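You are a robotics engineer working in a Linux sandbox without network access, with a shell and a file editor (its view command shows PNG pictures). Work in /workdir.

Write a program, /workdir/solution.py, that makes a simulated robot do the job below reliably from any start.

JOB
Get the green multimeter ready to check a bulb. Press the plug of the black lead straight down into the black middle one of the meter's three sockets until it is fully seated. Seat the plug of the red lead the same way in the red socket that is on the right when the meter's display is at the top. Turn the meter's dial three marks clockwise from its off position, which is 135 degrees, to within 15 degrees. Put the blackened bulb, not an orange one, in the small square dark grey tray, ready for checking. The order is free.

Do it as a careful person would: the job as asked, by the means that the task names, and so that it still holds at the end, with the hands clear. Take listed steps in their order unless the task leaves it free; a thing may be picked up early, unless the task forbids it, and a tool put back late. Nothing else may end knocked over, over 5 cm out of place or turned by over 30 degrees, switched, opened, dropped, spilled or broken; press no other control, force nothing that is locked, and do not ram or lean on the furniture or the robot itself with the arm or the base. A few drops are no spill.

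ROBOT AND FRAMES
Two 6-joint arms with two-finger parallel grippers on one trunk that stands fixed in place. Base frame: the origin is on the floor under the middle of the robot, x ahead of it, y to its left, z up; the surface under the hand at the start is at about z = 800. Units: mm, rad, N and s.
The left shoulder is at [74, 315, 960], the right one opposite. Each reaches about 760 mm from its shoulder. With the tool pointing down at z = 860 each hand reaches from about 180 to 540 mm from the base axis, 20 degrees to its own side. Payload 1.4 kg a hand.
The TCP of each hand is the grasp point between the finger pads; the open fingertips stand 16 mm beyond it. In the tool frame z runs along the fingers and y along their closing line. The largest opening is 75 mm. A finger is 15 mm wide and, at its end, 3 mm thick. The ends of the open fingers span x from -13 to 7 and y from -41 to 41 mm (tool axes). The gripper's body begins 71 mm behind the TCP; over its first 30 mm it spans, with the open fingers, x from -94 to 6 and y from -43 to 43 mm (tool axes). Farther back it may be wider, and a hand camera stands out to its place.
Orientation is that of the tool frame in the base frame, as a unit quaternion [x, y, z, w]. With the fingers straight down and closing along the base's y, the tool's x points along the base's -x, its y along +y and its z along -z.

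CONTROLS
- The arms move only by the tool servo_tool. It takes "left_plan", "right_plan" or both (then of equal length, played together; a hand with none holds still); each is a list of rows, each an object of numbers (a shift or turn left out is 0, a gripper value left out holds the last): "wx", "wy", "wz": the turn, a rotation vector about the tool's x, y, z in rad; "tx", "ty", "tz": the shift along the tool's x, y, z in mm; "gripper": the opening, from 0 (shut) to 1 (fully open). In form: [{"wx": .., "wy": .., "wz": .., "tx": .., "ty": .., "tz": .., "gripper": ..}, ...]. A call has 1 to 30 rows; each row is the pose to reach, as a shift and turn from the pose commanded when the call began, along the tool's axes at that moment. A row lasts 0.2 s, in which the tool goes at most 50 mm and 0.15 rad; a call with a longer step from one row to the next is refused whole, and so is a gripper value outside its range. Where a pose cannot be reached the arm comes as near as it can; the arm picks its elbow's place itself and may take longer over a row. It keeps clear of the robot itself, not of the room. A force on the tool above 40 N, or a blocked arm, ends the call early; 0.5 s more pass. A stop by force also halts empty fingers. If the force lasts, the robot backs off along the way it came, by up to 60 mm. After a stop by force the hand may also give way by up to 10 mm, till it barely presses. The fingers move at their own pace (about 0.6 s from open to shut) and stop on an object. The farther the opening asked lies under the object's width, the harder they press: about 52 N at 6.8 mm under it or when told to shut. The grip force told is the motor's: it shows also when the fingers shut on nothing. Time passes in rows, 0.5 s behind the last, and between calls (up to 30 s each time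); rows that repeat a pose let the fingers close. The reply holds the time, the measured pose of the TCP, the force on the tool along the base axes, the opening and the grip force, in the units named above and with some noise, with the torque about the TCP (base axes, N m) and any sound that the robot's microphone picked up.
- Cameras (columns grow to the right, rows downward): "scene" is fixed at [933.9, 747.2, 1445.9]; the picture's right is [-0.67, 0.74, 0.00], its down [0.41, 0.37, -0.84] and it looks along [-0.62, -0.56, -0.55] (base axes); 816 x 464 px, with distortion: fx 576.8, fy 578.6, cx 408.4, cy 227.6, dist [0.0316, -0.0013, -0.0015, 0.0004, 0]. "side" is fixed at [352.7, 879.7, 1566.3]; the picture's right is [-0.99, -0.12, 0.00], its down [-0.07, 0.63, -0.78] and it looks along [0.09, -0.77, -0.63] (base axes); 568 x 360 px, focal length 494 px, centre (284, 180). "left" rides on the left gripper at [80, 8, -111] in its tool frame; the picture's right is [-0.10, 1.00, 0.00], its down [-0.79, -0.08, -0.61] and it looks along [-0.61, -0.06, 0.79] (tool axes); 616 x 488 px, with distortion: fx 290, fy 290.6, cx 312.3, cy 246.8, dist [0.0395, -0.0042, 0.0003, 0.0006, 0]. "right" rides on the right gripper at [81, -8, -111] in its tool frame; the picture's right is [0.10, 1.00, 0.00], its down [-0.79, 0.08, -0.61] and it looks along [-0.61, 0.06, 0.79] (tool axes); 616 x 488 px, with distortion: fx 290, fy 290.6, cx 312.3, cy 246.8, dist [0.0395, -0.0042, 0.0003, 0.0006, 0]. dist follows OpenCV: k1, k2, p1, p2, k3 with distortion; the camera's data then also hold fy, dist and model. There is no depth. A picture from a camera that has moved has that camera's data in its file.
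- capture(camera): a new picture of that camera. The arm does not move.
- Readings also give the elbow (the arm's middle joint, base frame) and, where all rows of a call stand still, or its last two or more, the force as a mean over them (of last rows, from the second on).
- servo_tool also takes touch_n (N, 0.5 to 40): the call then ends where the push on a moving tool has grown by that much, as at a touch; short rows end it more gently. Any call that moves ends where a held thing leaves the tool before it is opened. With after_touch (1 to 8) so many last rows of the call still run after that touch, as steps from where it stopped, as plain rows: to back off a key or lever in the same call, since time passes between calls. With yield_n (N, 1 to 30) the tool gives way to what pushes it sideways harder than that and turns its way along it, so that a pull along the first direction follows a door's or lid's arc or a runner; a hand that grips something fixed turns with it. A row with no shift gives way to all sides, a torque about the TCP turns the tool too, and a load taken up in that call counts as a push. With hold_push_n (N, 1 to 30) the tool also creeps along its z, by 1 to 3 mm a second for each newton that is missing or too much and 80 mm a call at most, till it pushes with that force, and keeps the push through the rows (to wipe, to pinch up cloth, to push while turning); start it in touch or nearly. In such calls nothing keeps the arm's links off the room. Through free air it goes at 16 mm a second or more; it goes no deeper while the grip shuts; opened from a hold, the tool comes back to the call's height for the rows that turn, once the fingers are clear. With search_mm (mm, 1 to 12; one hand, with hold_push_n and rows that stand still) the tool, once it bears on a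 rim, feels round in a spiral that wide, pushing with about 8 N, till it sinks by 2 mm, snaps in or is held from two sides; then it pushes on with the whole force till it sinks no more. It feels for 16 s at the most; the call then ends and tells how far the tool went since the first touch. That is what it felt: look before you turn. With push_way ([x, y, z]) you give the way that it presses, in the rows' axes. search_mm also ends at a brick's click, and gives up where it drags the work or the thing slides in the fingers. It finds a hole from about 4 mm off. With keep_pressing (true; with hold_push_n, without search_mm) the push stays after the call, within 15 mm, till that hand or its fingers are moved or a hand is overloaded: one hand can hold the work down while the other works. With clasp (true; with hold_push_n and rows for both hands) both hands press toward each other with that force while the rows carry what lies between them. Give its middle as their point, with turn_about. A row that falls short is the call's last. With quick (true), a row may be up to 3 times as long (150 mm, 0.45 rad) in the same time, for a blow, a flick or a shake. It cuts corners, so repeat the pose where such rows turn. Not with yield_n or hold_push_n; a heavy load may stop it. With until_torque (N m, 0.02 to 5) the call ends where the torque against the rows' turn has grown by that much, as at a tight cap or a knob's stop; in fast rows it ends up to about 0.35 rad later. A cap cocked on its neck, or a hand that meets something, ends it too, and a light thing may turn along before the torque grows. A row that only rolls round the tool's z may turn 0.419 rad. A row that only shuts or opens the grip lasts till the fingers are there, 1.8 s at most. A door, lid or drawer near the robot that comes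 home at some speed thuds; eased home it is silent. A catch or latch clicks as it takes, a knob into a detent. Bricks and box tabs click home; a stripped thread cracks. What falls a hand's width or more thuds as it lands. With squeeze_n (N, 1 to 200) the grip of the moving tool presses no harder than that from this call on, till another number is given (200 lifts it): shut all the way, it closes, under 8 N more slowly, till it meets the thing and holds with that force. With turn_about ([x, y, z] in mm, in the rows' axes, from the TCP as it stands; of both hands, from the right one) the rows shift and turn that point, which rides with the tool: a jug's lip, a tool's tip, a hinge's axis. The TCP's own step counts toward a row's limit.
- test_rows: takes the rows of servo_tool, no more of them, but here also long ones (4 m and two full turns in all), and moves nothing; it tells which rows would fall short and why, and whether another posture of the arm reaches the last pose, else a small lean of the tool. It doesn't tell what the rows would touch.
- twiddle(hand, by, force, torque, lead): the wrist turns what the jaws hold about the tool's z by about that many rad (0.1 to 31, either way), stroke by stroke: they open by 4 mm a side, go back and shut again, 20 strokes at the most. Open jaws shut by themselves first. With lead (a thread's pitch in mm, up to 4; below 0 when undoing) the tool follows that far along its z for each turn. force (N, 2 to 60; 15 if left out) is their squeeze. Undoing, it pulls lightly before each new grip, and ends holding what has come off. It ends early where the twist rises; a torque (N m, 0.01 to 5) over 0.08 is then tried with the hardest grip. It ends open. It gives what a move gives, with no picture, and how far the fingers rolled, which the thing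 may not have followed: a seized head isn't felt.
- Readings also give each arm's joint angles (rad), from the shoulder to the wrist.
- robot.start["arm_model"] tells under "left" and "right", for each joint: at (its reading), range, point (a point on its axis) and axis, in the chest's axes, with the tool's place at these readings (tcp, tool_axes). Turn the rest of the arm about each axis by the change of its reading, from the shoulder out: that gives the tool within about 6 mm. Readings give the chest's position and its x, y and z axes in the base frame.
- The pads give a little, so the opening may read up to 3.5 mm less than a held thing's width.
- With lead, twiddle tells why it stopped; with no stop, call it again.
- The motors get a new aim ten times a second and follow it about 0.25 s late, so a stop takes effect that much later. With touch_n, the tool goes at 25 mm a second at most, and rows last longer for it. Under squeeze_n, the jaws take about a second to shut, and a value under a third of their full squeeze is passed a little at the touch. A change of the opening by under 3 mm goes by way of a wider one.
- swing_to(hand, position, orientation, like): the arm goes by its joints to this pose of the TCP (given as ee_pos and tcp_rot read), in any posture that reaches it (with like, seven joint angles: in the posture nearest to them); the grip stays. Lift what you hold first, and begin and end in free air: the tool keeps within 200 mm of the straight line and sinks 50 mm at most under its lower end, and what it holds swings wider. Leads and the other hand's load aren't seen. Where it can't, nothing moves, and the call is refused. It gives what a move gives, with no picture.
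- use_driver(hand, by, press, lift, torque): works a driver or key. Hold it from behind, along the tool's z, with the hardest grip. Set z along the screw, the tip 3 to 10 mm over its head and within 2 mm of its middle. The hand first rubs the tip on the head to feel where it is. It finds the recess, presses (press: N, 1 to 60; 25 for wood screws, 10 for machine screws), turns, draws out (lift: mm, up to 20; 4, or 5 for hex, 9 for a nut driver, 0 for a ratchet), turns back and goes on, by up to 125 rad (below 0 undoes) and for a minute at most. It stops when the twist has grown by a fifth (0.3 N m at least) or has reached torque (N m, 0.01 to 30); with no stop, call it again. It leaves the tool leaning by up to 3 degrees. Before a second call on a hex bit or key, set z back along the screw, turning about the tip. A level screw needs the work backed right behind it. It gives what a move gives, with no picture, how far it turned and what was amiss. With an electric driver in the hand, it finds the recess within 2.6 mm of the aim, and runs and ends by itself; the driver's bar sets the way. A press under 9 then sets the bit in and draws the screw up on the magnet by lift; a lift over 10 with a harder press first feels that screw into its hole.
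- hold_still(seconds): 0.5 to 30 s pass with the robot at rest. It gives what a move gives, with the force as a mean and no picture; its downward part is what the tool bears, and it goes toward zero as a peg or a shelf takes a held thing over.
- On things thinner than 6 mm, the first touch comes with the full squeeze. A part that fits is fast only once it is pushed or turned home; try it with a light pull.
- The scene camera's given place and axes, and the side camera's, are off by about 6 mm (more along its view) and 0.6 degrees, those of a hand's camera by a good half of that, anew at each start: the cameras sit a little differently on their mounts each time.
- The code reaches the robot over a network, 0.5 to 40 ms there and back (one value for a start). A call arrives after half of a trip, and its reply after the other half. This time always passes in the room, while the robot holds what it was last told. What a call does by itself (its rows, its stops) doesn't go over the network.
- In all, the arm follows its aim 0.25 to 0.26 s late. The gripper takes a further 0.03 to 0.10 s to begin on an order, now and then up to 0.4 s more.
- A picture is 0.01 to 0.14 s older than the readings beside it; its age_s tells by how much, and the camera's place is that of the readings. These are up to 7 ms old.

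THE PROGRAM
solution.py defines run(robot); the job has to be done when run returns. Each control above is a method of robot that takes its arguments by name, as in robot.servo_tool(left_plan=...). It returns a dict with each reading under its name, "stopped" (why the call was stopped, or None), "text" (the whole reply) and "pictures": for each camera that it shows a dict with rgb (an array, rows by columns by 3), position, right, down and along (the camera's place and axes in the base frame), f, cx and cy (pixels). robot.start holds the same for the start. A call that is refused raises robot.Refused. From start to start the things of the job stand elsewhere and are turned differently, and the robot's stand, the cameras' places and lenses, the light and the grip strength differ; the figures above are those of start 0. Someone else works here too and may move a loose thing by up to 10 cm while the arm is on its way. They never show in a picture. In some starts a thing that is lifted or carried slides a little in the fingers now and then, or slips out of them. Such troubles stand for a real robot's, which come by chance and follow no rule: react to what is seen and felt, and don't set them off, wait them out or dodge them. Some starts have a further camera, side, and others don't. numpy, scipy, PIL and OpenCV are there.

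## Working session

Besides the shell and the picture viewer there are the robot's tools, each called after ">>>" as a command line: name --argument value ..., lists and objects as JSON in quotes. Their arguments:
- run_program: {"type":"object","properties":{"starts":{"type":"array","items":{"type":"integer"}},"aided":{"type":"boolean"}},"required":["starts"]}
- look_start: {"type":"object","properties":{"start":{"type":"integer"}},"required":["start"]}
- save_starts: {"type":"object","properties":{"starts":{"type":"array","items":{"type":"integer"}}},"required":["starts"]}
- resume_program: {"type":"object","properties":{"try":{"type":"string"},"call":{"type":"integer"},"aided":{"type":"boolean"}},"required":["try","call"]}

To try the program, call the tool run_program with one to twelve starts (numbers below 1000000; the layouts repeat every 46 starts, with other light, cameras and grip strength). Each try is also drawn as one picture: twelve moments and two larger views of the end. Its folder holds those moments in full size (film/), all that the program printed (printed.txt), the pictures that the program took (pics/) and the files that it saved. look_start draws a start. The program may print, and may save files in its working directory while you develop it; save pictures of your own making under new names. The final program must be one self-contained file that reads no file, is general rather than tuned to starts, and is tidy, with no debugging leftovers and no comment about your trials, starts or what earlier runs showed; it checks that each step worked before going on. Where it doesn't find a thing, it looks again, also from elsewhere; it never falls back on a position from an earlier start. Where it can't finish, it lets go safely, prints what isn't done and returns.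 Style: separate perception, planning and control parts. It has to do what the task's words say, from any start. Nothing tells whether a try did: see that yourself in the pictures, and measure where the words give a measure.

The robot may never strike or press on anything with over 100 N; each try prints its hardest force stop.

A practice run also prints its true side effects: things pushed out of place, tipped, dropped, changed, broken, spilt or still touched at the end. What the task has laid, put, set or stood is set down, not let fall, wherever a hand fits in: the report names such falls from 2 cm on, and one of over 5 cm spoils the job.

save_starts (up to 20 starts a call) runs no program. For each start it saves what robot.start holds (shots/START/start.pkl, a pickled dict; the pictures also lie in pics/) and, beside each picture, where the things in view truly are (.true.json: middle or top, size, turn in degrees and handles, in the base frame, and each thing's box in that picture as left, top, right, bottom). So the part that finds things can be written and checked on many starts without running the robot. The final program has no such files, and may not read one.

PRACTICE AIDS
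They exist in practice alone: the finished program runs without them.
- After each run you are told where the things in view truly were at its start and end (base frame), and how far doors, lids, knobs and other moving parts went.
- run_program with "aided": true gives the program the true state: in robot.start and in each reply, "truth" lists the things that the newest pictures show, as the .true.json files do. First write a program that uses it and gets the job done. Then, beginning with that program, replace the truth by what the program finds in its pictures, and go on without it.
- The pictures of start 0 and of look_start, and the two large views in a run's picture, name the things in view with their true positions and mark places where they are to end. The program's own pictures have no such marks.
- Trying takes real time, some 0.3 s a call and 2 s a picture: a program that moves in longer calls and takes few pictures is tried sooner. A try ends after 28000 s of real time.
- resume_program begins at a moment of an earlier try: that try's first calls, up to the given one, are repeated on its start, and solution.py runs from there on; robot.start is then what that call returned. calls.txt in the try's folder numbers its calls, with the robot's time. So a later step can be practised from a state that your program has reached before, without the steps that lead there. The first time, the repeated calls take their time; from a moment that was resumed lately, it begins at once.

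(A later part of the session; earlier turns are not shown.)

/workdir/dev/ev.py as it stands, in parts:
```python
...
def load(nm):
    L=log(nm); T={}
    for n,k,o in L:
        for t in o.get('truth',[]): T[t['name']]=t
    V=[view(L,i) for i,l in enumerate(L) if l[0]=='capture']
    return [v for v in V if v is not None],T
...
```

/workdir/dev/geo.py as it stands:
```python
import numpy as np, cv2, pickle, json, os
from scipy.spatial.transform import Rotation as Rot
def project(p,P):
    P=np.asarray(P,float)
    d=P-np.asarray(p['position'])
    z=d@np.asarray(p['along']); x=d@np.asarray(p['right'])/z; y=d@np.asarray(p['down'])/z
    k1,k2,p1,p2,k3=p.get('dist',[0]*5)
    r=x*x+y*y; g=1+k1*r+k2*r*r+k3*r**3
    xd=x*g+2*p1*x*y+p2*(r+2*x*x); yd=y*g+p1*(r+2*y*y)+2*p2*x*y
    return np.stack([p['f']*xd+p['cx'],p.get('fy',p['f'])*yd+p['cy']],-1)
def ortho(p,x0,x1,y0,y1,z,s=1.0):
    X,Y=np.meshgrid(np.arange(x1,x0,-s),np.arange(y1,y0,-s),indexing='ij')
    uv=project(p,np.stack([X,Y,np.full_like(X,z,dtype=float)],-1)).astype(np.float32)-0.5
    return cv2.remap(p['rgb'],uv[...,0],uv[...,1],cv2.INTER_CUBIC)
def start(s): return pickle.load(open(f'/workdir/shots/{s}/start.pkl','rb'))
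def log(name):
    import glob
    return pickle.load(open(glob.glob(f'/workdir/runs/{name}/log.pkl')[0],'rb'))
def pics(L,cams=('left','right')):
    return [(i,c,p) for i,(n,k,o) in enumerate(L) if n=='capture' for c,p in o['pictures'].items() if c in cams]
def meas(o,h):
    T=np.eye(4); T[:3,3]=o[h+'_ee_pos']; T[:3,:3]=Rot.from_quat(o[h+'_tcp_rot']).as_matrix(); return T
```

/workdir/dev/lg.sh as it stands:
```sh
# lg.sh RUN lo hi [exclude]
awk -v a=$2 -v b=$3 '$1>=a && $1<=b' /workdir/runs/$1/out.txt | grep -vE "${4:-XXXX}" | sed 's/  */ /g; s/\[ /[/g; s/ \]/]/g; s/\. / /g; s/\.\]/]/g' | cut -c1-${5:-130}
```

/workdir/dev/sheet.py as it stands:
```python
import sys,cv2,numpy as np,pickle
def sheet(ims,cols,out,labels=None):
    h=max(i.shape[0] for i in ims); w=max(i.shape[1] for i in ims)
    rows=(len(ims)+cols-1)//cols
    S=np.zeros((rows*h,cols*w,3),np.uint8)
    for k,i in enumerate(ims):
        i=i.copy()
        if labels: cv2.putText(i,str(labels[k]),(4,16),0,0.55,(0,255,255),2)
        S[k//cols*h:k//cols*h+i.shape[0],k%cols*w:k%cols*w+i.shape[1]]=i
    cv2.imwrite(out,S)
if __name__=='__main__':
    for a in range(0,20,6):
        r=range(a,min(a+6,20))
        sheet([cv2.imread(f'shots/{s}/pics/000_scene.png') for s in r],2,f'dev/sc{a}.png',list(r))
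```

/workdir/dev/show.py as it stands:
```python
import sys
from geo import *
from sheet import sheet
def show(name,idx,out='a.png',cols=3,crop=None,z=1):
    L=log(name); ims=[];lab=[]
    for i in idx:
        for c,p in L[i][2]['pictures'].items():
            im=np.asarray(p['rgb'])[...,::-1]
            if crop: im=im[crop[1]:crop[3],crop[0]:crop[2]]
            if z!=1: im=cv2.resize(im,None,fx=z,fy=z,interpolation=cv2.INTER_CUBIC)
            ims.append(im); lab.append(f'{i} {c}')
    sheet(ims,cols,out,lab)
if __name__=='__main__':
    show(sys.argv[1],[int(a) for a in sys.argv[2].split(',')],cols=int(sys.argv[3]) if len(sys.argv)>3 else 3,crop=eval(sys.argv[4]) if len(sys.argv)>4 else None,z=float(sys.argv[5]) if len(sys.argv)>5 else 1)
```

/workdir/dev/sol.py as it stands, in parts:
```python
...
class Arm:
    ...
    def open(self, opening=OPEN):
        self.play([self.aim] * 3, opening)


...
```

```bash
cd /workdir/dev; sh lg.sh 033_start1401 1 96 "meter fit|settled|follow|sighting|reply" 170 | tail -42; ls -la ../runs/033_start1401/log.pkl; ls ../runs/033_start1401/pics | sed -n 30,60p | tr '\n' ' '; sed -n '/^class Held/,/^class [A-G]/p' src/*.py | head -70
```

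```text
6 TRUE red bench probe [628.0, 104.0, 805.0] -174.0 5
6 TRUE black bench probe [628.0, 216.0, 805.0] 174.0 3
7 mount right 0.97 [79.5 -7.2 -107.3]
9 spot_tray 1 0.89 [368 -189 810 0 0 -0]
11 spot_tray 1 1.07 [370 -180 810 0 0 5]
12 spot_bulb 1 0.74 [543 -157 815 -10 15 87] 0.4 [639 -160 813 16 3 -140]
14 spot_bulb 1 0.9 [528 -160 812 -3 3 90] 0.56 [664 -248 815 -14 11 108]
14 bulb grasp lean 10 heading 0
17 spot_bulb 1 0.74 [526 -159 812 -2 1 87] 0.35 [529 -139 812 9 -3 -92]
19 spot_bulb 1 0.62 [527 -159 812 -10 5 99] 0.29 [651 -232 814 -3 14 51]
22 grip right 23.9 13.3
32 spot_tray 1 1.06 [367 -178 810 0 0 4]
32 STEP set_dial
34 TRUE blackened bulb [374.0, -183.0, 815.0] -175.0 81
35 mount left 0.96 [83.3 4.5 -114.7]
36 dial 1
36 stroke left 28 10 lean 5
44 grip left 7.9 43.7
51 dial 132
51 STEP seat_plug red
54 spot_plug red 1 0.96 [545 168 799 -2 -2 118] 0.94 [545 169 800 -2 -2 119]
55 TRUE indicator bulb [657.0, 332.0, 811.0] -50.0 81
58 spot_plug red 2 0.96 [526 174 800 -1 -3 119] 0.96 [527 173 800 -1 -3 119]
58 spot_plug black 2 0.61 [572 228 797 31 47 24] 0.61 [577 232 794 41 -29 155]
58 plug grasp lean 29 skew 0 trail 180 tail 119
66 grip left 8.8 58.0
69 TRUE red lead plug [527.0, 177.0, 947.0] -152.0 2
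70 TRUE red lead plug [414.0, 113.0, 948.0] -149.0 2
71 TRUE red lead plug [413.0, 113.0, 890.0] -149.0 1
73 TRUE red lead plug [411.0, 113.0, 866.0] -149.0 1
75 TRUE red lead plug [412.0, 113.0, 859.0] -149.0 1
76 aim [2.2 0 -1]
79 TRUE red lead plug [411.0, 114.0, 852.0] -149.0 2
79 landed [-0.1 0.3 -2.1]
81 pressed [1.7 -0 -4.2]
82 TRUE red lead plug [411.0, 114.0, 841.0] -149.0 1
83 pushed 12 True -13.36
85 pushed 15 False -13.51
89 STEP seat_plug black
92 spot_plug black 1 0.9 [416 196 797 12 10 -96] 0.87 [419 197 801 11 10 -95]
96 spot_plug black 2 0.91 [398 201 803 13 12 -97] 0.91 [397 201 802 12 14 -97]
96 plug grasp lean 29 skew 0 trail 0 tail -97
-rw-r--r-- 1 agent agent 732173351 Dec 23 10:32 ../runs/033_start1401/log.pkl
040_right.png 044_left.json 044_left.png 045_left.json 045_left.png 047_left.json 047_left.png 050_left.json 050_left.png 065_left.json 065_left.png 068_left.json 068_left.png 069_scene.json 069_scene.png 071_left.json 071_left.png 074_left.json 074_left.png 077_left.json 077_left.png 079_left.json 079_left.png 083_left.json 083_left.png 086_left.json 086_left.png 091_left.json 091_left.png 094_left.json 094_left.png class Held:
    """A thing between the fingers: where it was taken, its pose in the tool frame, its width."""

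    def __init__(self, name, home, arm):
        self.name, self.home, self.pose, self.width = name, home, inv(arm.pose) @ home, arm.opening

    @property
    def point(self):
        return self.pose[:3, 3]


def squared(plug):
    """A plug's pose in the tool frame once barrel and tail lie midway between the pads."""
    along, across = unit(plug[:3, 2] * [1, 0, 1]), [0, np.sign(plug[1, 1]), 0]
    return frame(place(plug, PLUG_HEAD) * [1, 0, 1],
                 np.c_[np.cross(across, along), across, along]) @ frame(-PLUG_HEAD)


class HeldPlug(Held):
    def __init__(self, colour, home, arm, trail):
        super().__init__(colour + " plug", home, arm)
        self.colour, self.trail, self.pose = colour, trail, squared(self.pose)

    def sighting(self, view, tool):
        """The merit and the pose of its best fit in a view, wherever it has slid along the pads."""
        sight = place(self.pose, PLUG_HEAD) - place(inv(tool), view.eye)
        across, options = unit(np.cross([0, 1, 0], sight)), []
        for shift in np.arange(-8, 9) * 1.5:
            fit = fit_plug(view, self.colour, tool @ frame(shift * across) @ self.pose,
                           doubt((1, 0.15, 1), (0.008, 0.05, 0.15)))
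            surprise = 0.08 + 0.003 * abs(shift) if shift else 0
            options.append(((fit.matched / 30 + fit.share) / 2 - surprise, fit.pose))
        return max(options, key=lambda option: option[0])

    def has_slid(self, view, tool):
        """Whether a view shows it clearly elsewhere in the fingers; that pose is then taken up."""
        merit, pose = self.sighting(view, tool)
        ends = [[0, 0, PIN_LENGTH], [0, 0, PLUG_HEIGHT]]
        before, after = (view.pixels(place(plug, ends)) for plug in (tool @ self.pose, pose))
        slid = merit > 0.5 and norm(after - before, axis=1).max() > 3
        if slid:
            self.pose = squared(inv(tool) @ pose)
        return slid

    def likeness(self, view, tool):
        """How well a view bears out the pose that it is taken to have."""
        return follow_plug(view, self.colour, tool @ self.pose,
                           doubt((1.2, 0.15, 1.8), (0.008, 0.05, 0.15)))[1]


BULB_BALLS = np.array([[0, 0, 0, GLOBE_RADIUS], [10, 0, 0, 9], [20, 0, 0, 7.5], [27, 0, 0, 7.5]])
BULB_LYING = np.array([[9 * DEG, 0, 0]])


def spot_bulb(meter, views):
    """Merits and poses of what may be the blackened bulb: a smoky globe with a bright cap."""
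    view, cloud = views[0], np.vstack([ring(8) + [0, 0, z] for z in (-0.5, 0, 0.5)])
    for pose, score in match_resting(view, "drab", BULB_BALLS, BULB_BALLS, BULB_LYING, meter):
        globe, cap = (np.percentile(sample(view.balanced, view.pixels(place(pose, points))), 75, 0)
                      for points in (7 * cloud, 4.5 * cloud + [24, 0, 0]))
        around = view.pixels(place(pose, BULB_MIDDLE + 22 * ring(24)))
        orange = sample(view.colour["orange"], around)
        faults = ramp(globe[0], 100, 130), ramp(cap[2] - globe[2], 45, 10), ramp(orange.sum(), 0, 2)
        yield score - 0.3 * sum(faults), pose


def bulb_in(view, tray):
    """Whether a smoky globe shows against the bluish floor of the tray."""
    grid = np.moveaxis(np.mgrid[-44:45, -44:45, 0:1][..., 0], 0, -1)
    pixels = view.pixels(place(tray, grid))
```

```bash
cd /workdir/dev; python - <<'EOF'
import pickle
L=pickle.load(open('../runs/033_start1401/log.pkl','rb'))
pickle.dump(L[:520],open('../runs/033_start1401/log.pkl','wb'))
EOF
python show.py 033_start1401 104,107,111,121,125,137 3 "(170,90,450,370)" 1.8; df -h /workdir | tail -1
```

```text
/dev/vda        252G   22G   60G  27% /
```

View /workdir/dev/a.png

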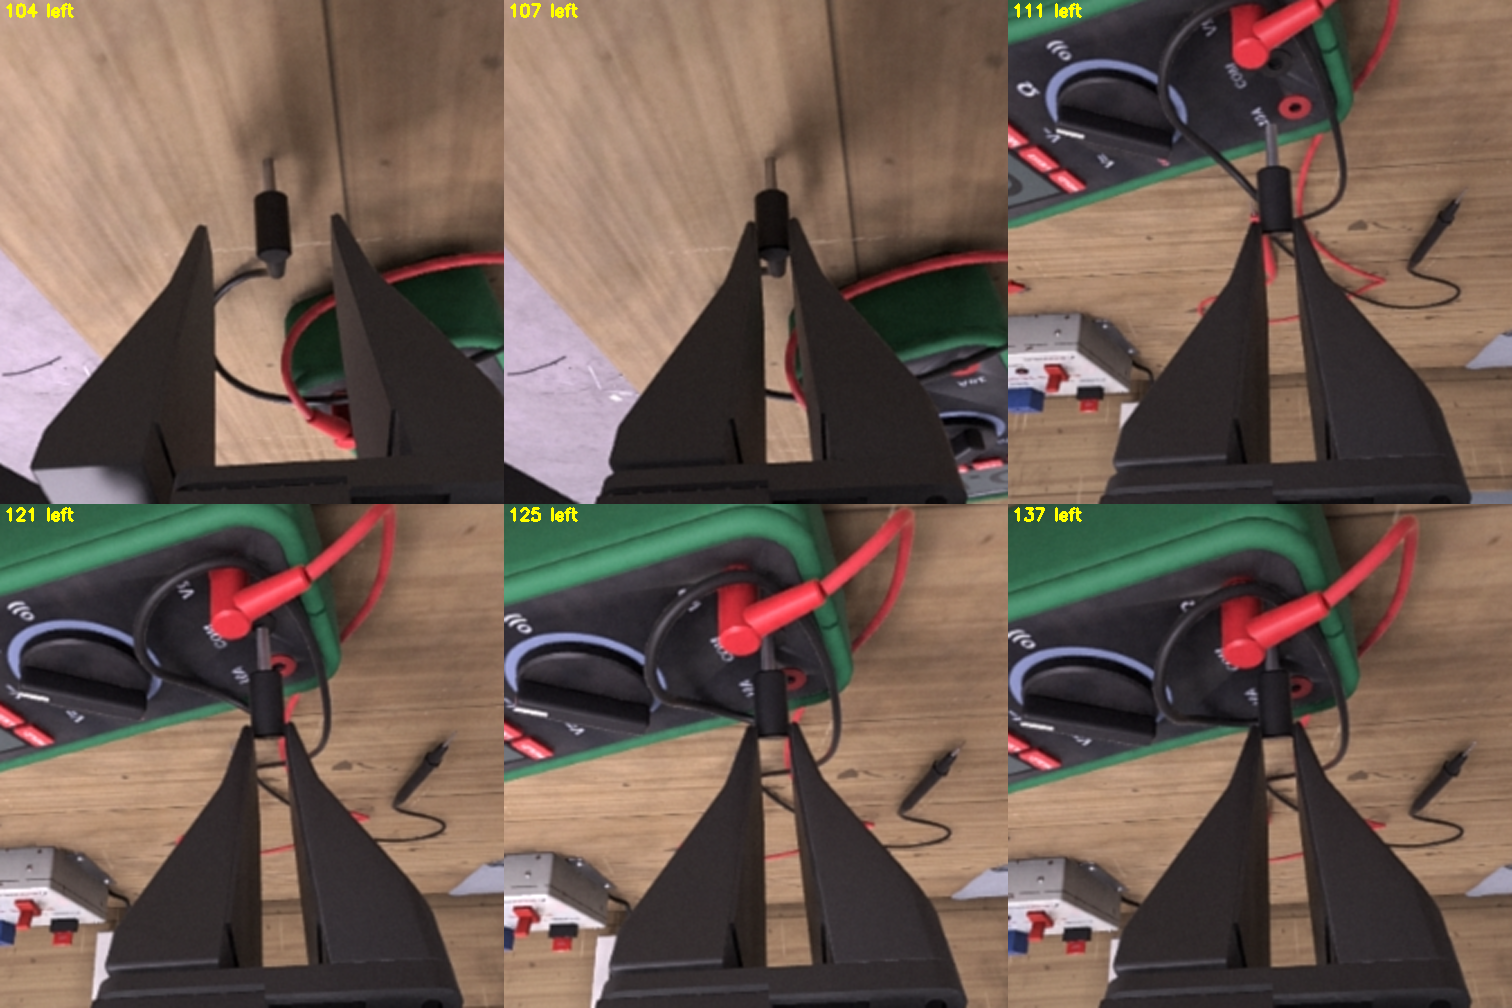

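```bash
cd /workdir/dev; sh lg.sh 033_start1390 150 320 "meter fit|settled|reply|landed|aim|pushed 1[58]|pushed 2" 130 | grep -v "probe"; echo; sh lg.sh 033_start1401 290 420 "meter fit|settled|reply" 130 | head -50
```

```text
153 spot_plug black 2 0.91 [532 259 803 -74 9 -7] 0.81 [535 262 798 -33 -59 -113]
153 SETBACK there is no way to grip the black plug
153 righting [532 259 803 -74 9 -7] [558 330 800 0 0 -39]
155 follow black 0.84 51 0.86 [0.4 0.8 0.2 1.1 -0.2 0.4]
157 follow black 0.79 50 0.83 [0.1 0.2 -0.2 0.4 -0.1 -0.6]
159 follow black 0.74 46 0.82 [0.7 0.9 -0.1 0 0.2 0.2]
161 grip left 5.5 31.5
163 TRUE black lead plug [526.0, 282.0, 896.0] 100.0 77
164 TRUE black lead plug [548.0, 333.0, 903.0] 53.0 6
166 TRUE black lead plug [547.0, 334.0, 826.0] 53.0 5
167 TRUE black lead plug [547.0, 333.0, 817.0] 53.0 5
168 plug grasp lean 37 skew 0 trail 0 tail -39
169 follow black 0.87 57 0.97 [1.1 -1 -1 -7 -0.7 5.7]
172 follow black 0.88 49 0.96 [-0.5 0.4 0.3 4 -1.3 1.2]
174 follow black 0.87 47 0.98 [0.5 -0.7 -0.3 2.3 -1.4 4.3]
175 grip left 8.9 51.3
177 sighting 1.0 [0.4 -0.1 0.1 -0.1 -0.9 -0.4]
177 follow black 0.76 32 0.89 [0.4 -0.1 0.2 -0.1 -1.1 -0.4]
178 TRUE black lead plug [544.0, 329.0, 942.0] 59.0 12
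179 TRUE black lead plug [609.0, 127.0, 949.0] 90.0 14
180 TRUE black lead plug [619.0, 123.0, 891.0] 89.0 13
181 sighting 0.77 [-1.8 -0.1 -0.9 -0.1 1.8 3.4]
181 unexpected
183 TRUE black lead plug [620.0, 124.0, 877.0] 90.0 13
185 sighting 0.75 [-0.9 -0.1 0.1 -0.1 1.3 0.4]
186 TRUE black lead plug [621.0, 123.0, 865.0] 90.0 12
187 sighting 0.83 [-0.9 -0.1 0.1 -0.1 1.5 0.3]
188 TRUE black lead plug [620.0, 123.0, 855.0] 89.0 12
191 sighting 0.79 [-0.9 -0.1 0.1 -0.1 1.6 0]
193 TRUE black lead plug [625.0, 124.0, 859.0] 90.0 11
197 TRUE black lead plug [623.0, 124.0, 850.0] 89.0 12
198 TRUE green multimeter [532.0, 122.0, 819.0] 93.0 0
199 pressed [1.9 0.3 -5.8]
201 pushed 12 False -7.37
202 TRUE black lead plug [622.0, 125.0, 844.0] 88.0 12
211 pushed 30 False -8.52
216 TRUE red lead plug [614.0, 150.0, 841.0] 95.0 0
217 TRUE black lead plug [619.0, 126.0, 850.0] 87.0 13
217 TRUE red lead plug [614.0, 149.0, 847.0] 96.0 2
218 sighting 0.62 [-0.7 -0.1 0.1 -0.1 1.3 -0.2]
218 unexpected
219 TRUE black lead plug [614.0, 127.0, 874.0] 87.0 14
219 TRUE green multimeter [529.0, 119.0, 835.0] 97.0 9
219 TRUE red lead plug [607.0, 151.0, 870.0] 99.0 9
220 TRUE black lead plug [615.0, 127.0, 885.0] 87.0 11
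220 TRUE green multimeter [529.0, 118.0, 827.0] 97.0 4
220 TRUE red lead plug [610.0, 151.0, 855.0] 100.0 3
221 TRUE green multimeter [526.0, 117.0, 819.0] 97.0 0
221 TRUE red lead plug [609.0, 151.0, 841.0] 100.0 1
222 sighting 0.83 [-0.9 -0.1 0.3 -0.1 1.4 0.2]
224 TRUE black lead plug [614.0, 127.0, 869.0] 91.0 11
226 sighting 0.83 [-0.8 -0.1 0.2 -0.1 1.6 -0.9]
227 TRUE black lead plug [611.0, 127.0, 856.0] 91.0 12
229 sighting 0.83 [-0.7 -0.1 0.2 -0.1 1.6 -1.1]
231 TRUE black lead plug [616.0, 127.0, 860.0] 91.0 11
235 TRUE black lead plug [615.0, 128.0, 850.0] 91.0 12
237 pressed [1.9 0.4 -6.1]
238 TRUE black lead plug [612.0, 128.0, 844.0] 91.0 12
239 pushed 12 False -7.67
249 pushed 30 False -8.77
253 TRUE green multimeter [520.0, 118.0, 819.0] 98.0 0
253 TRUE red lead plug [602.0, 152.0, 841.0] 101.0 0
256 sighting 0.67 [-0.5 -0.2 0 -0.2 1.1 2.8]
257 TRUE black lead plug [608.0, 127.0, 849.0] 90.0 13
264 pressed [1.5 0.3 -7.8]
267 TRUE black lead plug [609.0, 130.0, 856.0] 91.0 11
267 TRUE green multimeter [522.0, 116.0, 825.0] 101.0 4
267 TRUE red lead plug [601.0, 154.0, 853.0] 103.0 4
270 sighting 0.67 [-1.2 -0.1 0.1 -0 2 0.1]
272 TRUE red lead plug [596.0, 152.0, 850.0] 103.0 3
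274 TRUE black lead plug [603.0, 129.0, 854.0] 90.0 12
274 TRUE green multimeter [516.0, 114.0, 824.0] 101.0 3
277 TRUE black lead plug [600.0, 128.0, 845.0] 90.0 13
277 TRUE green multimeter [511.0, 114.0, 819.0] 101.0 0
277 TRUE red lead plug [592.0, 152.0, 841.0] 103.0 0
278 pressed [1.4 0.2 -6.9]
281 TRUE black lead plug [604.0, 130.0, 861.0] 93.0 9
281 TRUE green multimeter [519.0, 115.0, 827.0] 102.0 5
281 TRUE red lead plug [597.0, 153.0, 857.0] 104.0 5
284 sighting 0.71 [-0.8 -0.1 0.1 -0.1 1.5 -0.9]
284 unexpected
285 TRUE black lead plug [603.0, 132.0, 890.0] 93.0 9
285 TRUE green multimeter [522.0, 116.0, 843.0] 102.0 14
285 TRUE red lead plug [594.0, 155.0, 885.0] 105.0 14
286 TRUE black lead plug [613.0, 128.0, 916.0] 96.0 3
286 TRUE green multimeter [522.0, 115.0, 820.0] 102.0 0
286 TRUE red lead plug [602.0, 155.0, 842.0] 105.0 1
288 sighting 0.83 [-0.2 -0.1 0.1 -0.1 0.6 -0.5]
288 unexpected
289 TRUE black lead plug [617.0, 126.0, 925.0] 96.0 2
290 TRUE black lead plug [612.0, 127.0, 909.0] 96.0 6
292 sighting 0.83 [-0.6 -0.1 0.2 -0.1 0.9 -0.6]
293 TRUE black lead plug [611.0, 127.0, 883.0] 96.0 7
294 TRUE black lead plug [606.0, 129.0, 870.0] 96.0 9
296 sighting 0.83 [-0.4 -0.2 0.1 -0.2 1.1 -0.6]
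297 TRUE black lead plug [608.0, 130.0, 856.0] 95.0 11
298 sighting 0.83 [-0.8 -0.1 0.2 -0.1 1.5 -0.8]
301 TRUE black lead plug [609.0, 131.0, 850.0] 95.0 11
303 pressed [1.4 0.4 -6.2]
304 TRUE black lead plug [607.0, 133.0, 844.0] 95.0 11
305 pushed 12 False -7.95
315 pushed 30 False -12.51
317 TRUE black lead plug [604.0, 133.0, 842.0] 95.0 1
319 STEP seat_plug red
319 STEP seat_plug black
319 STEP return_meter

292 TRUE black lead plug [442.0, 114.0, 849.0] 94.0 26
292 landed [-2.2 -0.2 -0.7]
294 pressed [1.8 -0.1 -1.6]
296 SETBACK the black plug did not find its socket
297 TRUE black lead plug [439.0, 116.0, 911.0] 94.0 27
298 TRUE black lead plug [401.0, 185.0, 915.0] -5.0 41
299 TRUE black lead plug [402.0, 187.0, 819.0] -6.0 41
302 TRUE black lead plug [401.0, 181.0, 818.0] -19.0 18
303 TRUE black lead plug [412.0, 181.0, 810.0] -5.0 40
304 TRUE black lead plug [413.0, 180.0, 808.0] -1.0 50
305 STEP seat_plug black
311 spot_plug black 2 0.73 [565 227 802 14 48 7] 0.72 [568 222 799 -47 12 -171]
315 spot_plug black 2 0.62 [607 238 799 -29 -42 169] 0.61 [576 228 795 -48 9 -155]
316 spot_plug black 1 0.87 [598 -415 799 10 57 -93] 0.83 [597 -442 800 -57 -16 -71]
320 spot_plug black 2 0.71 [614 -302 795 -58 -44 61] 0.7 [613 -301 795 -59 -41 59]
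324 spot_plug black 2 0.64 [580 -293 812 93 70 52] 0.64 [624 -300 801 -61 -58 66]
328 spot_plug black 2 0.67 [626 -309 806 -80 -52 55] 0.66 [620 -302 803 -68 -47 60]
332 spot_plug black 2 0.48 [428 8 874 99 146 -11] 0.46 [421 14 836 -5 9 110]
333 spot_plug black 1 0.83 [657 218 802 42 -5 -9] 0.82 [654 219 802 42 -1 -8]
337 spot_plug black 2 0.54 [651 218 829 -177 4 -5] 0.52 [647 219 832 -173 10 -11]
339 spot_plug black 1 0.83 [405 200 803 52 -16 118] 0.78 [589 229 799 3 -2 -175]
341 spot_plug black 1 0.69 [642 224 801 -10 -11 -176] 0.69 [645 224 799 -18 -8 -177]
343 spot_plug black 1 0.75 [592 227 799 -16 -31 166] 0.75 [563 222 803 59 -5 163]
345 spot_plug black 1 0.75 [592 224 801 5 -19 176] 0.72 [608 -308 795 -63 -28 53]
347 spot_plug black 1 0.77 [576 225 799 -11 -51 -166] 0.71 [627 224 800 -28 -31 -174]
347 SETBACK the black plug was not found
351 DRAW [498.6 154 816] [377.5 278.7 829.1]
355 TRUE black bench probe [622.0, 217.0, 805.0] 173.0 3
355 grip left 2.7 31.5
357 TRUE black lead plug [429.0, 184.0, 814.0] 4.0 40
358 TRUE black lead plug [385.0, 240.0, 814.0] 72.0 90
358 TRUE green multimeter [443.0, 87.0, 819.0] -163.0 0
358 TRUE red lead plug [397.0, 163.0, 841.0] -163.0 1
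358 TRUE black bench probe [539.0, 257.0, 805.0] 155.0 3
358 TRUE red bench probe [603.0, 90.0, 805.0] -143.0 4
359 TRUE black lead plug [376.0, 236.0, 816.0] 92.0 103
363 TRUE black lead plug [378.0, 238.0, 814.0] 87.0 93
367 spot_plug black 2 0.59 [443 139 849 47 52 -28] 0.56 [381 240 794 -16 -57 -21]
371 spot_plug black 2 0.59 [383 161 803 -6 1 -89] 0.56 [383 162 804 -4 3 -89]
375 spot_plug black 2 0.64 [549 260 800 43 1 -25] 0.64 [561 262 794 47 -7 -21]
379 spot_plug black 2 0.7 [489 288 801 107 -33 122] 0.62 [490 286 805 21 55 -18]
383 spot_plug black 2 0.68 [560 253 796 1 -16 163] 0.65 [542 254 799 -0 8 -30]
384 spot_plug black 1 0.85 [597 -443 797 -54 -12 -76] 0.81 [599 -414 798 13 56 -94]
388 spot_plug black 2 0.62 [625 -310 795 -54 -47 65] 0.5 [599 -289 800 -36 -15 72]
392 spot_plug black 2 0.6 [393 -104 799 37 -16 93] 0.57 [397 -106 796 31 -22 88]
396 spot_plug black 2 0.72 [594 -279 798 37 -2 109] 0.64 [599 -276 798 12 -3 142]
400 spot_plug black 2 0.63 [632 -335 805 -72 -69 63] 0.61 [629 -323 800 -57 -60 77]
404 spot_plug black 2 0.71 [626 -318 794 -62 -38 59] 0.71 [578 -294 818 97 71 53]
405 spot_plug black 1 0.85 [579 232 809 14 -83 -54] 0.82 [555 251 802 37 0 -26]
407 spot_plug black 1 0.81 [540 263 800 13 48 -47] 0.78 [543 262 799 35 -23 139]
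```

```bash
cd /workdir/dev; sed -n '/^PLUG_HEAD/,/^class Held:/p' src/c_things.py
```

```text
PLUG_HEAD = np.array([0.0, 0.0, 25.0])
PLUG_BALLS = np.array([[0, 0, -7.8, 5], [0, 0, -2, 4.8], [0, 0, 3.5, 5], [8, 0, 3, 3.6],
                       [14, 0, 3, 3.2], [19.5, 0, 3, 2.8], [26, 0, 3, 1.6]])  # about the head
PLUG_FEET = np.vstack([PLUG_BALLS[:6], [0, 0, -24, 1]])
PLUG_ATTITUDES = [DEG, DEG, 1] * np.array(
    [(0, 0, 0), (0, 74, 0), (0, -74, 0), (0, 180, 0.06)]
    + [(pitch, 0, 0.04) for pitch in (-80, -35, 25, 50)]
    + [(pitch, side * roll, 0.04) for side in (-1, 1)
       for pitch, roll in ((0, 35), (0, 98), (35, 45), (-40, 40))])


def gleam_bonus(view, heads):
    """For each pose of a plug's head: the pin of a lying plug should gleam."""
    pin = view.pixels(place(heads, between((0, 0, 1), (0, 0, PIN_LENGTH - 2), 5) - PLUG_HEAD))
    gleam = sample(view.blurred("gleam", 1), pin).mean(1)
    return 0.25 * (gleam - 0.35) * ramp(np.abs(heads[:, 2, 2]), 0.85, 0.6)


def rod_outline(eye, start, end, radii, count):
    """Points, directions along and directions outward of a tapering rod's silhouette."""
    axis = unit(end - start)
    across = unit(np.cross(axis, eye - start))
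    lines = [(between(start + s * radii[0] * across, end + s * radii[1] * across, count),
              np.tile(axis, (count, 1)), np.tile(s * across, (count, 1))) for s in (-1, 1)]
    spokes = ring(2 * count)[:, :2] @ [across, np.cross(axis, across)]
    for middle, radius, way in ((start, radii[0], -axis), (end, radii[1], axis)):
        rim = spokes[(spokes @ (eye - middle)) * (way @ (eye - middle)) < 0]
        lines.append((middle + (radius - CHAMFER) * rim, np.cross(axis, rim), rim + way))
    return [np.vstack(column) for column in zip(*lines)]


def plug_outline(colour, with_pin, eye):
    """The silhouette of a plug and the near edge of its lit top, about its head."""
    pin = -PLUG_HEAD, PIN_LENGTH * UP - PLUG_HEAD, (PIN_RADIUS,) * 2
    barrel = pin[1], PLUG_HEIGHT * UP - PLUG_HEAD, (BARREL_RADIUS,) * 2
    root = TAIL_HEIGHT * UP - PLUG_HEAD
    tail = root, root + [TAIL_LENGTH, 0, 0], TAIL_RADII
    toward = unit(eye * [1, 1, 0])
    near = ring(24)[(ring(24) @ toward > 0.5) & (unit(eye)[2] > 0.25)]
    top = barrel[1] + (BARREL_RADIUS - CHAMFER) * near, np.cross(UP, near), near - UP
    parts = [(rod_outline(eye, *barrel, 12), tail, colour), (top, tail, "light"),
             (rod_outline(eye, *tail, 8), barrel, colour)]
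    if with_pin and toward[0] < 0.9:  # else the lead hangs before the pin
        parts.append((rod_outline(eye, *pin, 6), barrel, "black"))
    pieces = []
    for (points, along, outward), (start, end, radii), shade in parts:
        offsets = between(start, end, 6)[None] - points[:, None]
        apart = norm(np.cross(offsets, unit(points - eye)[:, None]), axis=2)
        free = (apart - np.linspace(*radii, 6)).min(1) > 0.8
        pieces.append((points[free], along[free], outward[free], shade))
    return outline_of(pieces)


def fit_plug(view, colour, guess, spread, expected=None):
    """The plug's exact pose near a guess; the spread is that of its head."""
    head = frame(PLUG_HEAD)
    dark_pin = guess[2, 2] > 0.8 and guess[2, 3] < BENCH_Z + 15  # standing, it mirrors the bench
    fit = fit_edges(view, guess @ head, partial(plug_outline, colour, dark_pin), spread,
                    (4, 3, 2, 2), None if expected is None else expected @ head)
    return fit._replace(pose=fit.pose @ inv(head))


def follow_plug(view, colour, expected, spread):
    """The plug's fit within some millimetres of where it is expected, and its merit."""
    scale = np.linalg.cholesky(spread).T

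    def score(trials, _):
        poses = expected @ frame(PLUG_HEAD) @ screw(trials @ scale)
        return (silhouette_score(view, colour, poses, PLUG_BALLS) + gleam_bonus(view, poses)
                - 0.003 * (trials**2).sum(1))

    best, value = maximise(score, 1.5 * np.random.default_rng(0).normal(size=(400, 6)), 5, 150)
    rough = expected @ frame(PLUG_HEAD) @ screw(best @ scale) @ frame(-PLUG_HEAD)
    fit = max((fit_plug(view, colour, start, spread, expected) for start in (expected, rough)),
              key=lambda fit: fit.matched)
    return fit, (value + fit.share) / 2


def spot_plug(colour, meter, views):
    """Merits and poses of what may be the loose plug of this colour, judged in all the views."""
    for first, *others in permutations(views):
        for head, score in match_resting(first, colour, PLUG_BALLS, PLUG_FEET, PLUG_ATTITUDES,
                                         meter, gleam_bonus)[:24]:
            fit = fit_plug(first, colour, head @ frame(-PLUG_HEAD), doubt(2, (0.15, 0.12, 0.2)))
            merits = [(score + fit.share) / 2]
            for view in others:
                fit, merit = follow_plug(view, colour, fit.pose, fit.spread + doubt(2.5, 0.02))
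                merits.append(merit)
            yield np.mean(merits), fit.pose


def tail_heading(views, colour, plug):
    """The heading of a plug's tail, counted round the way that its lead bends."""
    bends, share = np.linspace(-2.4, 2.4, 49), np.linspace(0, 1, 30)
    end, heading = place(plug, (TAIL_LENGTH, 0, TAIL_HEIGHT)), bearing(plug[:, 0])
    flat = 2 * np.cumsum(np.exp(1j * (heading + np.outer(bends, share))), 1)
    drop = np.broadcast_to((BENCH_Z + 4 - end[2]) * np.sin(1.4 * share)**2, flat.shape)
    pixels = [view.pixels(end + np.dstack([flat.real, flat.imag, drop])) for view in views]
    bend = bends[sum(sample(view.blurred(colour, 4), path).sum(1)
                     for view, path in zip(views, pixels)).argmax()]
    return wrap(heading + bend) - bend


def spot_lead(view, colour):
    """Merits and poses (x along it) of what may be pieces of a lead that lie on the bare bench."""
    line = between((-14, 0, 0), (14, 0, 0), 9)
    sides = np.vstack([line + [0, y, 0] for y in (-12, -6, 6, 12)])
    marks = [(colour, 1, line), (colour, -2, sides), ("ground", 1, sides)]
    turns = screw(np.outer(np.arange(0, 180, 6) * DEG, np.eye(6)[5]))
    for pixel in thick_spots(view, colour, LEAD_RADIUS):
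        poses = frame(view.on_level(pixel, BENCH_Z + 8)) @ turns
        scores = mark_score(view, marks, poses, 1)
        yield scores.max() - 1, poses[scores.argmax()]


class Held:
```

```bash
cd /workdir/dev; sed -n '1,222p' src/b_view.py | grep -v '^$' | sed -n '4,175p'
```

```text
WOOD = np.array([150.0, 120.0, 92.0])  # pictures are balanced so that the bench has this colour
class View:
    """One picture with its lens, the camera's pose and maps of the colours in it."""
    def __init__(self, picture, pose=None):
        self.rgb = np.asarray(picture["rgb"])
        self.focal = np.array([picture["f"], picture.get("fy", picture["f"])], float)
        self.centre = np.array([picture["cx"], picture["cy"]], float) - 0.5
        self.distortion = np.asarray(picture.get("dist", np.zeros(5)), float)
        if pose is None:
            axes = np.c_[picture["right"], picture["down"], picture["along"]]
            pose = frame(picture["position"], Rotation.from_matrix(axes).as_matrix())
        self.pose = pose
        self.clear = np.ones(self.rgb.shape[:2], np.float32)  # 0 where the robot is in the way
        self._blurred = {}
    @property
    def eye(self):
        return self.pose[:3, 3]
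    def depth(self, points):
        return (points - self.eye) @ self.pose[:3, 2]
    def pixels(self, points):
        local = (points - self.eye) @ self.pose[:3, :3]
        x, y = (local[..., i] / np.maximum(local[..., 2], 1.0) for i in (0, 1))
        k1, k2, p1, p2, k3 = self.distortion
        r2 = np.minimum(x * x + y * y, 4.0)
        gain = 1 + r2 * (k1 + r2 * (k2 + r2 * k3)) + np.clip(2 * (p1 * y + p2 * x), -0.1, 0.1)
        return np.stack([x * gain + p2 * r2, y * gain + p1 * r2], -1) * self.focal + self.centre
    def rays(self, pixels):
        seen = ideal = (np.asarray(pixels, float) - self.centre) / self.focal
        for _ in range(4):
            r2 = (ideal**2).sum(-1, keepdims=True)
            ideal = seen / (1 + r2 * (self.distortion[0] + r2 * self.distortion[1]))
        return np.concatenate([ideal, np.ones_like(r2)], -1) @ self.pose[:3, :3].T
    def on_level(self, pixels, height):
        """Where the rays of these pixels meet a level plane."""
        rays = self.rays(pixels)
        return self.eye + rays * (height - self.eye[2]) / np.minimum(rays[..., 2:], -1e-3)
    def hide(self, points, margin=2):
        """Mark the convex outline of these points as covered by the robot."""
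        points = points[self.depth(points) > 20]
        if len(points) >= 3:
            hull = cv2.convexHull(np.rint(self.pixels(points)).astype(np.int32))
            cv2.fillConvexPoly(self.clear, hull, 0)
            cv2.polylines(self.clear, [hull], True, 0, 2 * margin)
    @cached_property
    def balanced(self):
        """The picture, smoothed a little, with the bench's wood as the colour reference."""
        image = cv2.GaussianBlur(self.rgb.astype(np.float32), (0, 0), 0.7)
        grid = np.mgrid[:image.shape[1]:5, :image.shape[0]:5].reshape(2, -1).T
        grid = grid[in_work_area(self.on_level(grid, BENCH_Z), 100)]
        r, g, b = image[grid[:, 1], grid[:, 0]].T
        woody = (r > 1.12 * b) & (g > b) & (r > g) & (r < 1.7 * g) & (r > 60)
        wood = np.median(np.c_[r, g, b][woody], 0) if woody.sum() > 30 else WOOD
        return image * (WOOD / wood).astype(np.float32)
    @cached_property
    def shade(self):
        """Images whose value falls across an edge, going out of a region of that colour."""
        r, g, b = cv2.split(self.balanced)
        light = (r + g + b) / 3
        return {"red": (r - 1.25 * g) / 16, "green": (g - (r + b) / 2) / 7, "blue": b / 12,
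                "light": light / 6, "black": -light / 6}
    @cached_property
    def colour(self):
        """How surely each pixel has a colour, from 0 to 1."""
        r, g, b = cv2.split(self.balanced)
        green = ramp((g - r) / (g + r + 10), 0.08, 0.2)
        grey = ramp((b + 10) / (r + 10), 0.74, 0.88) * (1 - green)
        blueness = (b + 5) / (g + 5)
        dull = grey * ramp(g, 150, 125)
        sombre = ramp((r - g) / (r + g + 20), 0.3, 0.2) * (1 - green)
        return {
            "red": ramp((r - g) / (r + g + 20), 0.19, 0.31) * ramp(blueness, 0.65, 0.8),
            "black": ramp(r - 0.7 * b, 54, 32) * ramp(g, 125, 90) * sombre,
            "drab": np.maximum(ramp(r - 0.8 * b, 52, 40) * sombre, grey),
            "blue": ramp((b - r) / (b + r + 20), 0.06, 0.11) * ramp(b, 70, 110) * (1 - green),
            "orange": ramp((r - b) / (r + b + 20), 0.33, 0.42) * ramp(blueness, 0.75, 0.65),
            "gleam": ramp(cv2.morphologyEx(b, cv2.MORPH_TOPHAT, np.ones((9, 9))), 15, 45),
            "dull": dull, "ground": (1 - dull) * (1 - green), "green": green, "grey": grey}
    def blurred(self, colour, blur):
        """A colour's map without the robot in it, blurred by so many pixels."""
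        if (colour, blur) not in self._blurred:
            self._blurred = dict(list(self._blurred.items())[-7:])
            self._blurred[colour, blur] = cv2.GaussianBlur(
                self.colour[colour] * self.clear, (0, 0), blur)
        return self._blurred[colour, blur]
def in_work_area(points, margin=0.0):
    spot = points[..., :2]
    return ((spot > WORK_AREA[0] - margin) & (spot < WORK_AREA[1] + margin)).all(-1)
def sample(image, pixels):
    """Values of an image at pixel positions, 0 outside it."""
    flat = np.asarray(pixels, np.float32).reshape(len(pixels), -1, 2)
    values = cv2.remap(image, flat[..., 0], flat[..., 1], cv2.INTER_LINEAR)
    return values.reshape(pixels.shape[:-1] + image.shape[2:])
def maximise(score, trials, rounds=6, count=250):
    """Cross-entropy search, begun with these trials; score takes trials and the round."""
    random = np.random.default_rng(0)
    for stage in range(rounds):
        values = score(trials, stage)
        best = trials[np.argsort(-values)[:count // 10]]
        fresh = random.multivariate_normal(best[:8].mean(0), 1.2 * np.cov(best.T), count)
        trials = np.vstack([best[:3], fresh])
    return best[0], values.max()
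# --- Fitting a shape's edges -----------------------------------------------------------
Outline = namedtuple("Outline", "points along outward shade")
Fit = namedtuple("Fit", "pose spread matched share")  # spread: covariance in the thing's frame
def outline_of(pieces):
    """One outline from pieces of (points, directions along, directions outward, shade)."""
    return Outline(*(np.concatenate([np.broadcast_to(p[i], p[0].shape) for p in pieces])
                     for i in range(3)), np.array([p[3] for p in pieces for _ in p[0]]))
def find_edges(view, pose, outline, reach):
    """Look across an outline for the picture's edges, up to reach pixels away.
    Gives the edges' pixels and normals, where one was found and where one could be seen."""
    start = view.pixels(place(pose, outline.points))
    along, outward = (view.pixels(place(pose, outline.points + 0.2 * way)) - start
                      for way in (outline.along, outline.outward))
    normal = unit(along[:, ::-1] * [1, -1])
    normal *= np.sign((normal * outward).sum(1, keepdims=True))
    steps = np.arange(-reach - 1.5, reach + 1.6, 0.5)
    probes = start[:, None] + steps[:, None] * normal[:, None]
    profile = np.zeros(probes.shape[:2])
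    for name in set(outline.shade):
        profile[outline.shade == name] = sample(view.shade[name], probes[outline.shade == name])
    clear = sample(view.clear, probes) > 0.99
    clear = clear[:, :-4] & clear[:, 4:]
    fall, steps = (profile[:, :-4] - profile[:, 4:]) * clear, steps[2:-2]
    peaks = (fall[:, 1:-1] >= fall[:, :-2]) & (fall[:, 1:-1] >= fall[:, 2:])
    at = (fall[:, 1:-1] * peaks * np.exp(-0.5 * (steps[1:-1] / reach)**2)).argmax(1)
    rows = np.arange(len(at))
    before, peak, after = (fall[rows, at + i] for i in range(3))
    offset = steps[at + 1] + 0.25 * (before - after) / np.minimum(before - 2 * peak + after, -1e-6)
    found = (peak > 1) & peaks[rows, at]
    return start + (offset * found)[:, None] * normal, normal, found, clear[:, len(steps) // 2]
def doubt(shift, tilt):
    """The covariance of a pose that may be off by so much along and about its own axes."""
    return np.diag(np.r_[np.broadcast_to(shift, 3), np.broadcast_to(tilt, 3)]**2.0)
def fit_edges(view, pose, outline_from, spread, reaches, expected=None):
    """Move a shape until its outline lies on the edges in the view.
    outline_from gives the outline for an eye in the shape's frame; spread is the covariance
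    of the expected pose."""
    expected, stiffness = pose if expected is None else expected, inv(spread)
    nudge = np.array([0.01] * 3 + [1e-4] * 3)
    nudges = screw(np.vstack([np.zeros(6), np.diag(nudge)]))
    for reach in reaches:
        outline = outline_from(place(inv(pose), view.eye))
        edges, normals, found, visible = find_edges(view, pose, outline, reach)
        for _ in range(4):
            misses = ((view.pixels(place(pose @ nudges, outline.points)) - edges) * normals).sum(-1)
            slopes = (misses[1:] - misses[0]) / nudge[:, None]
            weights = found / (max(0.5, reach / 4)**2 + misses[0]**2)
            spread = inv((slopes * weights) @ slopes.T + stiffness)
            pull = (slopes * weights) @ misses[0] + stiffness @ unscrew(inv(expected) @ pose)
            pose = pose @ screw(-spread @ pull)
    matched = int((found & visible & (np.abs(misses[0]) < 0.9)).sum())
    return Fit(pose, spread, matched, matched / max(visible.sum(), 1))
# --- The fingers -----------------------------------------------------------------------
# A finger's outline as its own camera sees it, with y counted outward from the pad.
FINGER_INNER = np.array([[6.8, 0, 14.4], [-5.1, 0, 15.5], [-17.8, 0, 1.4], [-40.4, 0, -33.2]])
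FINGER_OUTER = np.array([[6, 1.8, 16.6], [6, 7.3, -12.8], [6, 12.4, -25.1], [6, 18.8, -40.2]])
def finger_outline(opening):
    pieces = []
    for side, (line, way) in product((-1, 1), ((FINGER_INNER, -1), (FINGER_OUTER, 1))):
        line = (line + [0, opening / 2, 0]) * [1, side, 1]
        for start, end in zip(line, line[1:]):
            pieces.append((between(start, end, 10), unit(end - start), [0, side * way, 0], "black"))
    return outline_of(pieces)
def fit_mount(hand, picture):
    """The pose in which a hand's camera really sits, from where its open fingers show."""
    view, outline = View(picture, camera_mount(hand)), finger_outline(OPEN)
    inside, outside = (outline.points + way * outline.outward for way in (-1.2, 1.2))
    def contrast(shifts, _):
        dark, light = (sample(view.shade["light"], view.pixels(points + shifts[:, None]))
                       for points in (inside, outside))
        return np.clip(light - dark, -1, 4).mean(1)
```

```bash
cd /workdir/dev; sed -n '/def settle/,$p' src/f_control.py; ls *.py | tr '\n' ' '
```

```text
    def settle(self, goal, tolerance=1.2, tries=3, stride=8.0, opening=None):
        """Come to rest on a nearby pose in free air."""
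        for _ in range(tries):
            path = self.route(goal, stride, True)
            ahead = 0.8 * abs(self.STICTION) * np.tanh((path[-1] - self.joints) / 0.005)
            if not self.play([*(path + ahead), *self.shiver(path[-1])], opening):
                raise Setback(f"the {self.hand} hand met something")
            miss = norm(self.pose[:3, 3] - goal[:3, 3])
            if miss < tolerance:
                break
            if miss > 2.5:  # more than friction explains: the arm's command is not what was thought
                self.aim += 0.8 * (self.joints - self.aim)

    def land(self, point, target, tolerance=0.0015):
        """Put a point of the tool down on a target a few millimetres below it.

        The light wrist joints take aim while friction holds the others; then the shoulder
        alone lowers the hand, on a path that friction cannot bend."""
        def turns():
            return np.linalg.solve(jacobian(self.hand, self.joints, point)[:, [1, 3, 4]],
                                   target - place(self.pose, point))

        for _ in range(5):
            if norm(turns()[1:]) < tolerance:
                break
            aim = self.aim.copy()
            aim[3:5] = self.joints[3:5] + np.clip(turns()[1:], -0.05, 0.05)
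            self.play(self.shiver(aim, np.array([0, 0, 0, 1.6, 1.6, 0]), 8))
        aim = self.aim.copy()
        aim[1] = self.joints[1] + turns()[0] + 1.8 * self.STICTION[1]
        self.play(list(np.linspace(self.aim, aim, 7)[1:]))

    def bearing_on(self, pose, point, force):
        """The joint aims at which the soft arm holds a pose while a point of it exerts a force."""
        joints = self.calibration.joints(self.hand, pose)
        give = force @ jacobian(self.hand, joints, point) / self.STIFFNESS
        lag = unscrew(inv(tcp_pose(self.hand, joints)) @ tcp_pose(self.hand, joints + give))
        return joints + give / max(1, *norm(lag.reshape(2, 3), axis=1) / self.MOST_LAG)

    def press(self, pose, point, force, wobble=0.0):
        """Press down with a point of the tool, also leaning all round with the wobble's force."""
        aim = self.bearing_on(pose, point, -force * UP)
        path = list(np.linspace(self.aim, aim, 4 + int(np.abs(aim - self.aim).sum() / 0.05))[1:])
        if wobble:
            sideways = np.tile(ring(6), (2, 1)) * np.linspace(wobble, wobble / 2, 12)[:, None]
            path += [self.bearing_on(pose, point, lean - force * UP) for lean in sideways] + [aim]
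        return self.play(path)

    def grip(self, squeeze):
        """Shut the fingers on what is between them; gives the opening that is left."""
        self.play([self.aim] * 7, 0, squeeze_n=squeeze)
        return self.opening

    def open(self, opening=OPEN):
        self.play([self.aim] * 3, opening)
ba.py bl.py coarse.py crops.py e.py e1.py ed.py ev.py fba.py feas.py fin.py fp.py geo.py ih.py ih10.py ih2.py ih3.py ih4.py ih5.py ih6.py ih7.py ih8.py ih9.py k1.py k2.py k3.py k4.py k5.py k6.py k7.py k8.py k9.py kin.py lay.py mk.py none.py pba.py pd.py pl.py pr.py rec.py replay.py sb1.py sheet.py show.py sol.py t.py t1.py t2.py t3.py t4.py t5.py t6.py top.py tr1.py tr2.py v1.py v2.py x1.py x2.py x3.py x4.py x5.py x6.py x7.py x8.py x9.py xb.py xlib.py 
```

```bash
cd /workdir/dev; cat ih10.py; head -30 geo.py; ls -la *.pkl; nproc; free -g | head -2; sed -n '/^class Arm/,/def settle/p' src/f_control.py | head -24
```

```text
from ih6 import *
import time
class A: pass
def one(k):
    c=D[k]; e0=inv(c['views'][0]['tool'])@c['views'][0]['expected']
    h=HeldPlug.__new__(HeldPlug); h.colour=c['colour']; h.pose=e0; out=[]
    for g in c['views'][:4]:
        v=view(g); T=g['tool']; t=time.time()
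        old=follow_plug(v,h.colour,T@h.pose,doubt((1.2, 0.15, 1.8), (0.008, 0.05, 0.15)))[1]; t1=time.time()
        s=h.has_slid(v,T)
        across=unit(np.cross([0,1,0],place(e0,PLUG_HEAD)-g['mount'][:3,3]))
        ref=c['true'] if c['true'] is not None else e0[:3,3]
        out.append((old,h.merit,s,(h.point-ref)@across,(e0[:3,3]-ref)@across,t1-t,time.time()-t1))
    return out
if __name__=='__main__':
    R=Pool().map(one,range(len(D))); pickle.dump(R,open('ih10.pkl','wb'))
    g=[(c,r) for c,r in zip(D,R) if c['true'] is not None]
    for j in range(3): print(j,'old',np.percentile([r[j][0] for c,r in g if len(r)>j],[0,2,10,50]).round(2),'new',np.percentile([r[j][1] for c,r in g if len(r)>j],[0,2,10,50]).round(2),'slid',np.mean([r[j][2] for c,r in g if len(r)>j]))
    print('err before',np.percentile([abs(r[-1][4]) for c,r in g],[50,90,98,100]).round(1),'after',np.percentile([abs(r[-1][3]) for c,r in g],[50,90,98,100]).round(1),'time',np.mean([r[0][5:] for c,r in g],0))
    for c,r in zip(D,R):
        if c['true'] is None or abs(r[-1][3])>2.2 or r[0][1]<0.5: print(c['run'],c['colour'][0],'T' if c['true'] is not None else '-',c['lean'],c['skew'],c['trail'],int(c['right']),c['width'],c['views'][0]['i'],' | '.join(f'{a:.2f} {b:.2f} {int(s)} {e:.1f}' for a,b,s,e,*_ in r))
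import numpy as np, cv2, pickle, json, os
from scipy.spatial.transform import Rotation as Rot
def project(p,P):
    P=np.asarray(P,float)
    d=P-np.asarray(p['position'])
    z=d@np.asarray(p['along']); x=d@np.asarray(p['right'])/z; y=d@np.asarray(p['down'])/z
    k1,k2,p1,p2,k3=p.get('dist',[0]*5)
    r=x*x+y*y; g=1+k1*r+k2*r*r+k3*r**3
    xd=x*g+2*p1*x*y+p2*(r+2*x*x); yd=y*g+p1*(r+2*y*y)+2*p2*x*y
    return np.stack([p['f']*xd+p['cx'],p.get('fy',p['f'])*yd+p['cy']],-1)
def ortho(p,x0,x1,y0,y1,z,s=1.0):
    X,Y=np.meshgrid(np.arange(x1,x0,-s),np.arange(y1,y0,-s),indexing='ij')
    uv=project(p,np.stack([X,Y,np.full_like(X,z,dtype=float)],-1)).astype(np.float32)-0.5
    return cv2.remap(p['rgb'],uv[...,0],uv[...,1],cv2.INTER_CUBIC)
def start(s): return pickle.load(open(f'/workdir/shots/{s}/start.pkl','rb'))
def log(name):
    import glob
    return pickle.load(open(glob.glob(f'/workdir/runs/{name}/log.pkl')[0],'rb'))
def pics(L,cams=('left','right')):
    return [(i,c,p) for i,(n,k,o) in enumerate(L) if n=='capture' for c,p in o['pictures'].items() if c in cams]
def meas(o,h):
    T=np.eye(4); T[:3,3]=o[h+'_ee_pos']; T[:3,:3]=Rot.from_quat(o[h+'_tcp_rot']).as_matrix(); return T
-rw-r--r-- 1 agent agent      4194 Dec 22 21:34 ba.pkl
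-rw-r--r-- 1 agent agent     40112 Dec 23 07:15 bl.pkl
-rw-r--r-- 1 agent agent  31683329 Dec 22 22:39 bulbs.pkl
-rw-r--r-- 1 agent agent 621597435 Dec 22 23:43 held.pkl
-rw-r--r-- 1 agent agent     58784 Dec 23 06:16 ih10.pkl
-rw-r--r-- 1 agent agent 569508883 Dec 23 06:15 ih5.pkl
-rw-r--r-- 1 agent agent     72467 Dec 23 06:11 ih6.pkl
-rw-r--r-- 1 agent agent   1200877 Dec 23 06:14 ih8.pkl
-rw-r--r-- 1 agent agent  88375816 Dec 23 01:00 inhand.pkl
-rw-r--r-- 1 agent agent     10162 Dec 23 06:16 k9.pkl
-rw-r--r-- 1 agent agent     16685 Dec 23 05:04 lays.pkl
-rw-r--r-- 1 agent agent     11462 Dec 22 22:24 meters.pkl
-rw-r--r-- 1 agent agent     80258 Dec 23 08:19 tr1.pkl
2
               total        used        free      shared  buff/cache   available
Mem:               3           0           2           0           0           3
class Arm:
    """One arm, moved in true poses."""

    ROW_KEYS = ("tx", "ty", "tz", "wx", "wy", "wz")
    # How far each joint's aim can move before friction lets the joint follow.
    STICTION = np.array([0.0035, 0.017, -0.015, 0.010, 0.007, 0.007])
    STIFFNESS = np.array([80e3, 80e3, 80e3, 10e3, 10e3, 10e3])  # of the joints, in N mm / rad
    MOST_LAG = np.array([118.0, 0.36])  # an arm that trails its aim by more counts as blocked

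    def __init__(self, robot, hand, calibration, readings):
        self.robot, self.hand, self.calibration, self.readings = robot, hand, calibration, readings
        self.aim = self.joints

    @property
    def joints(self):
        axes = Rotation.from_quat(self.readings[self.hand + "_tcp_rot"]).as_matrix()
        return joints_for(self.hand, frame(self.readings[self.hand + "_ee_pos"], axes))

    @property
    def pose(self):
        return self.calibration.tool(self.hand, self.joints)

    @property
    def opening(self):
```

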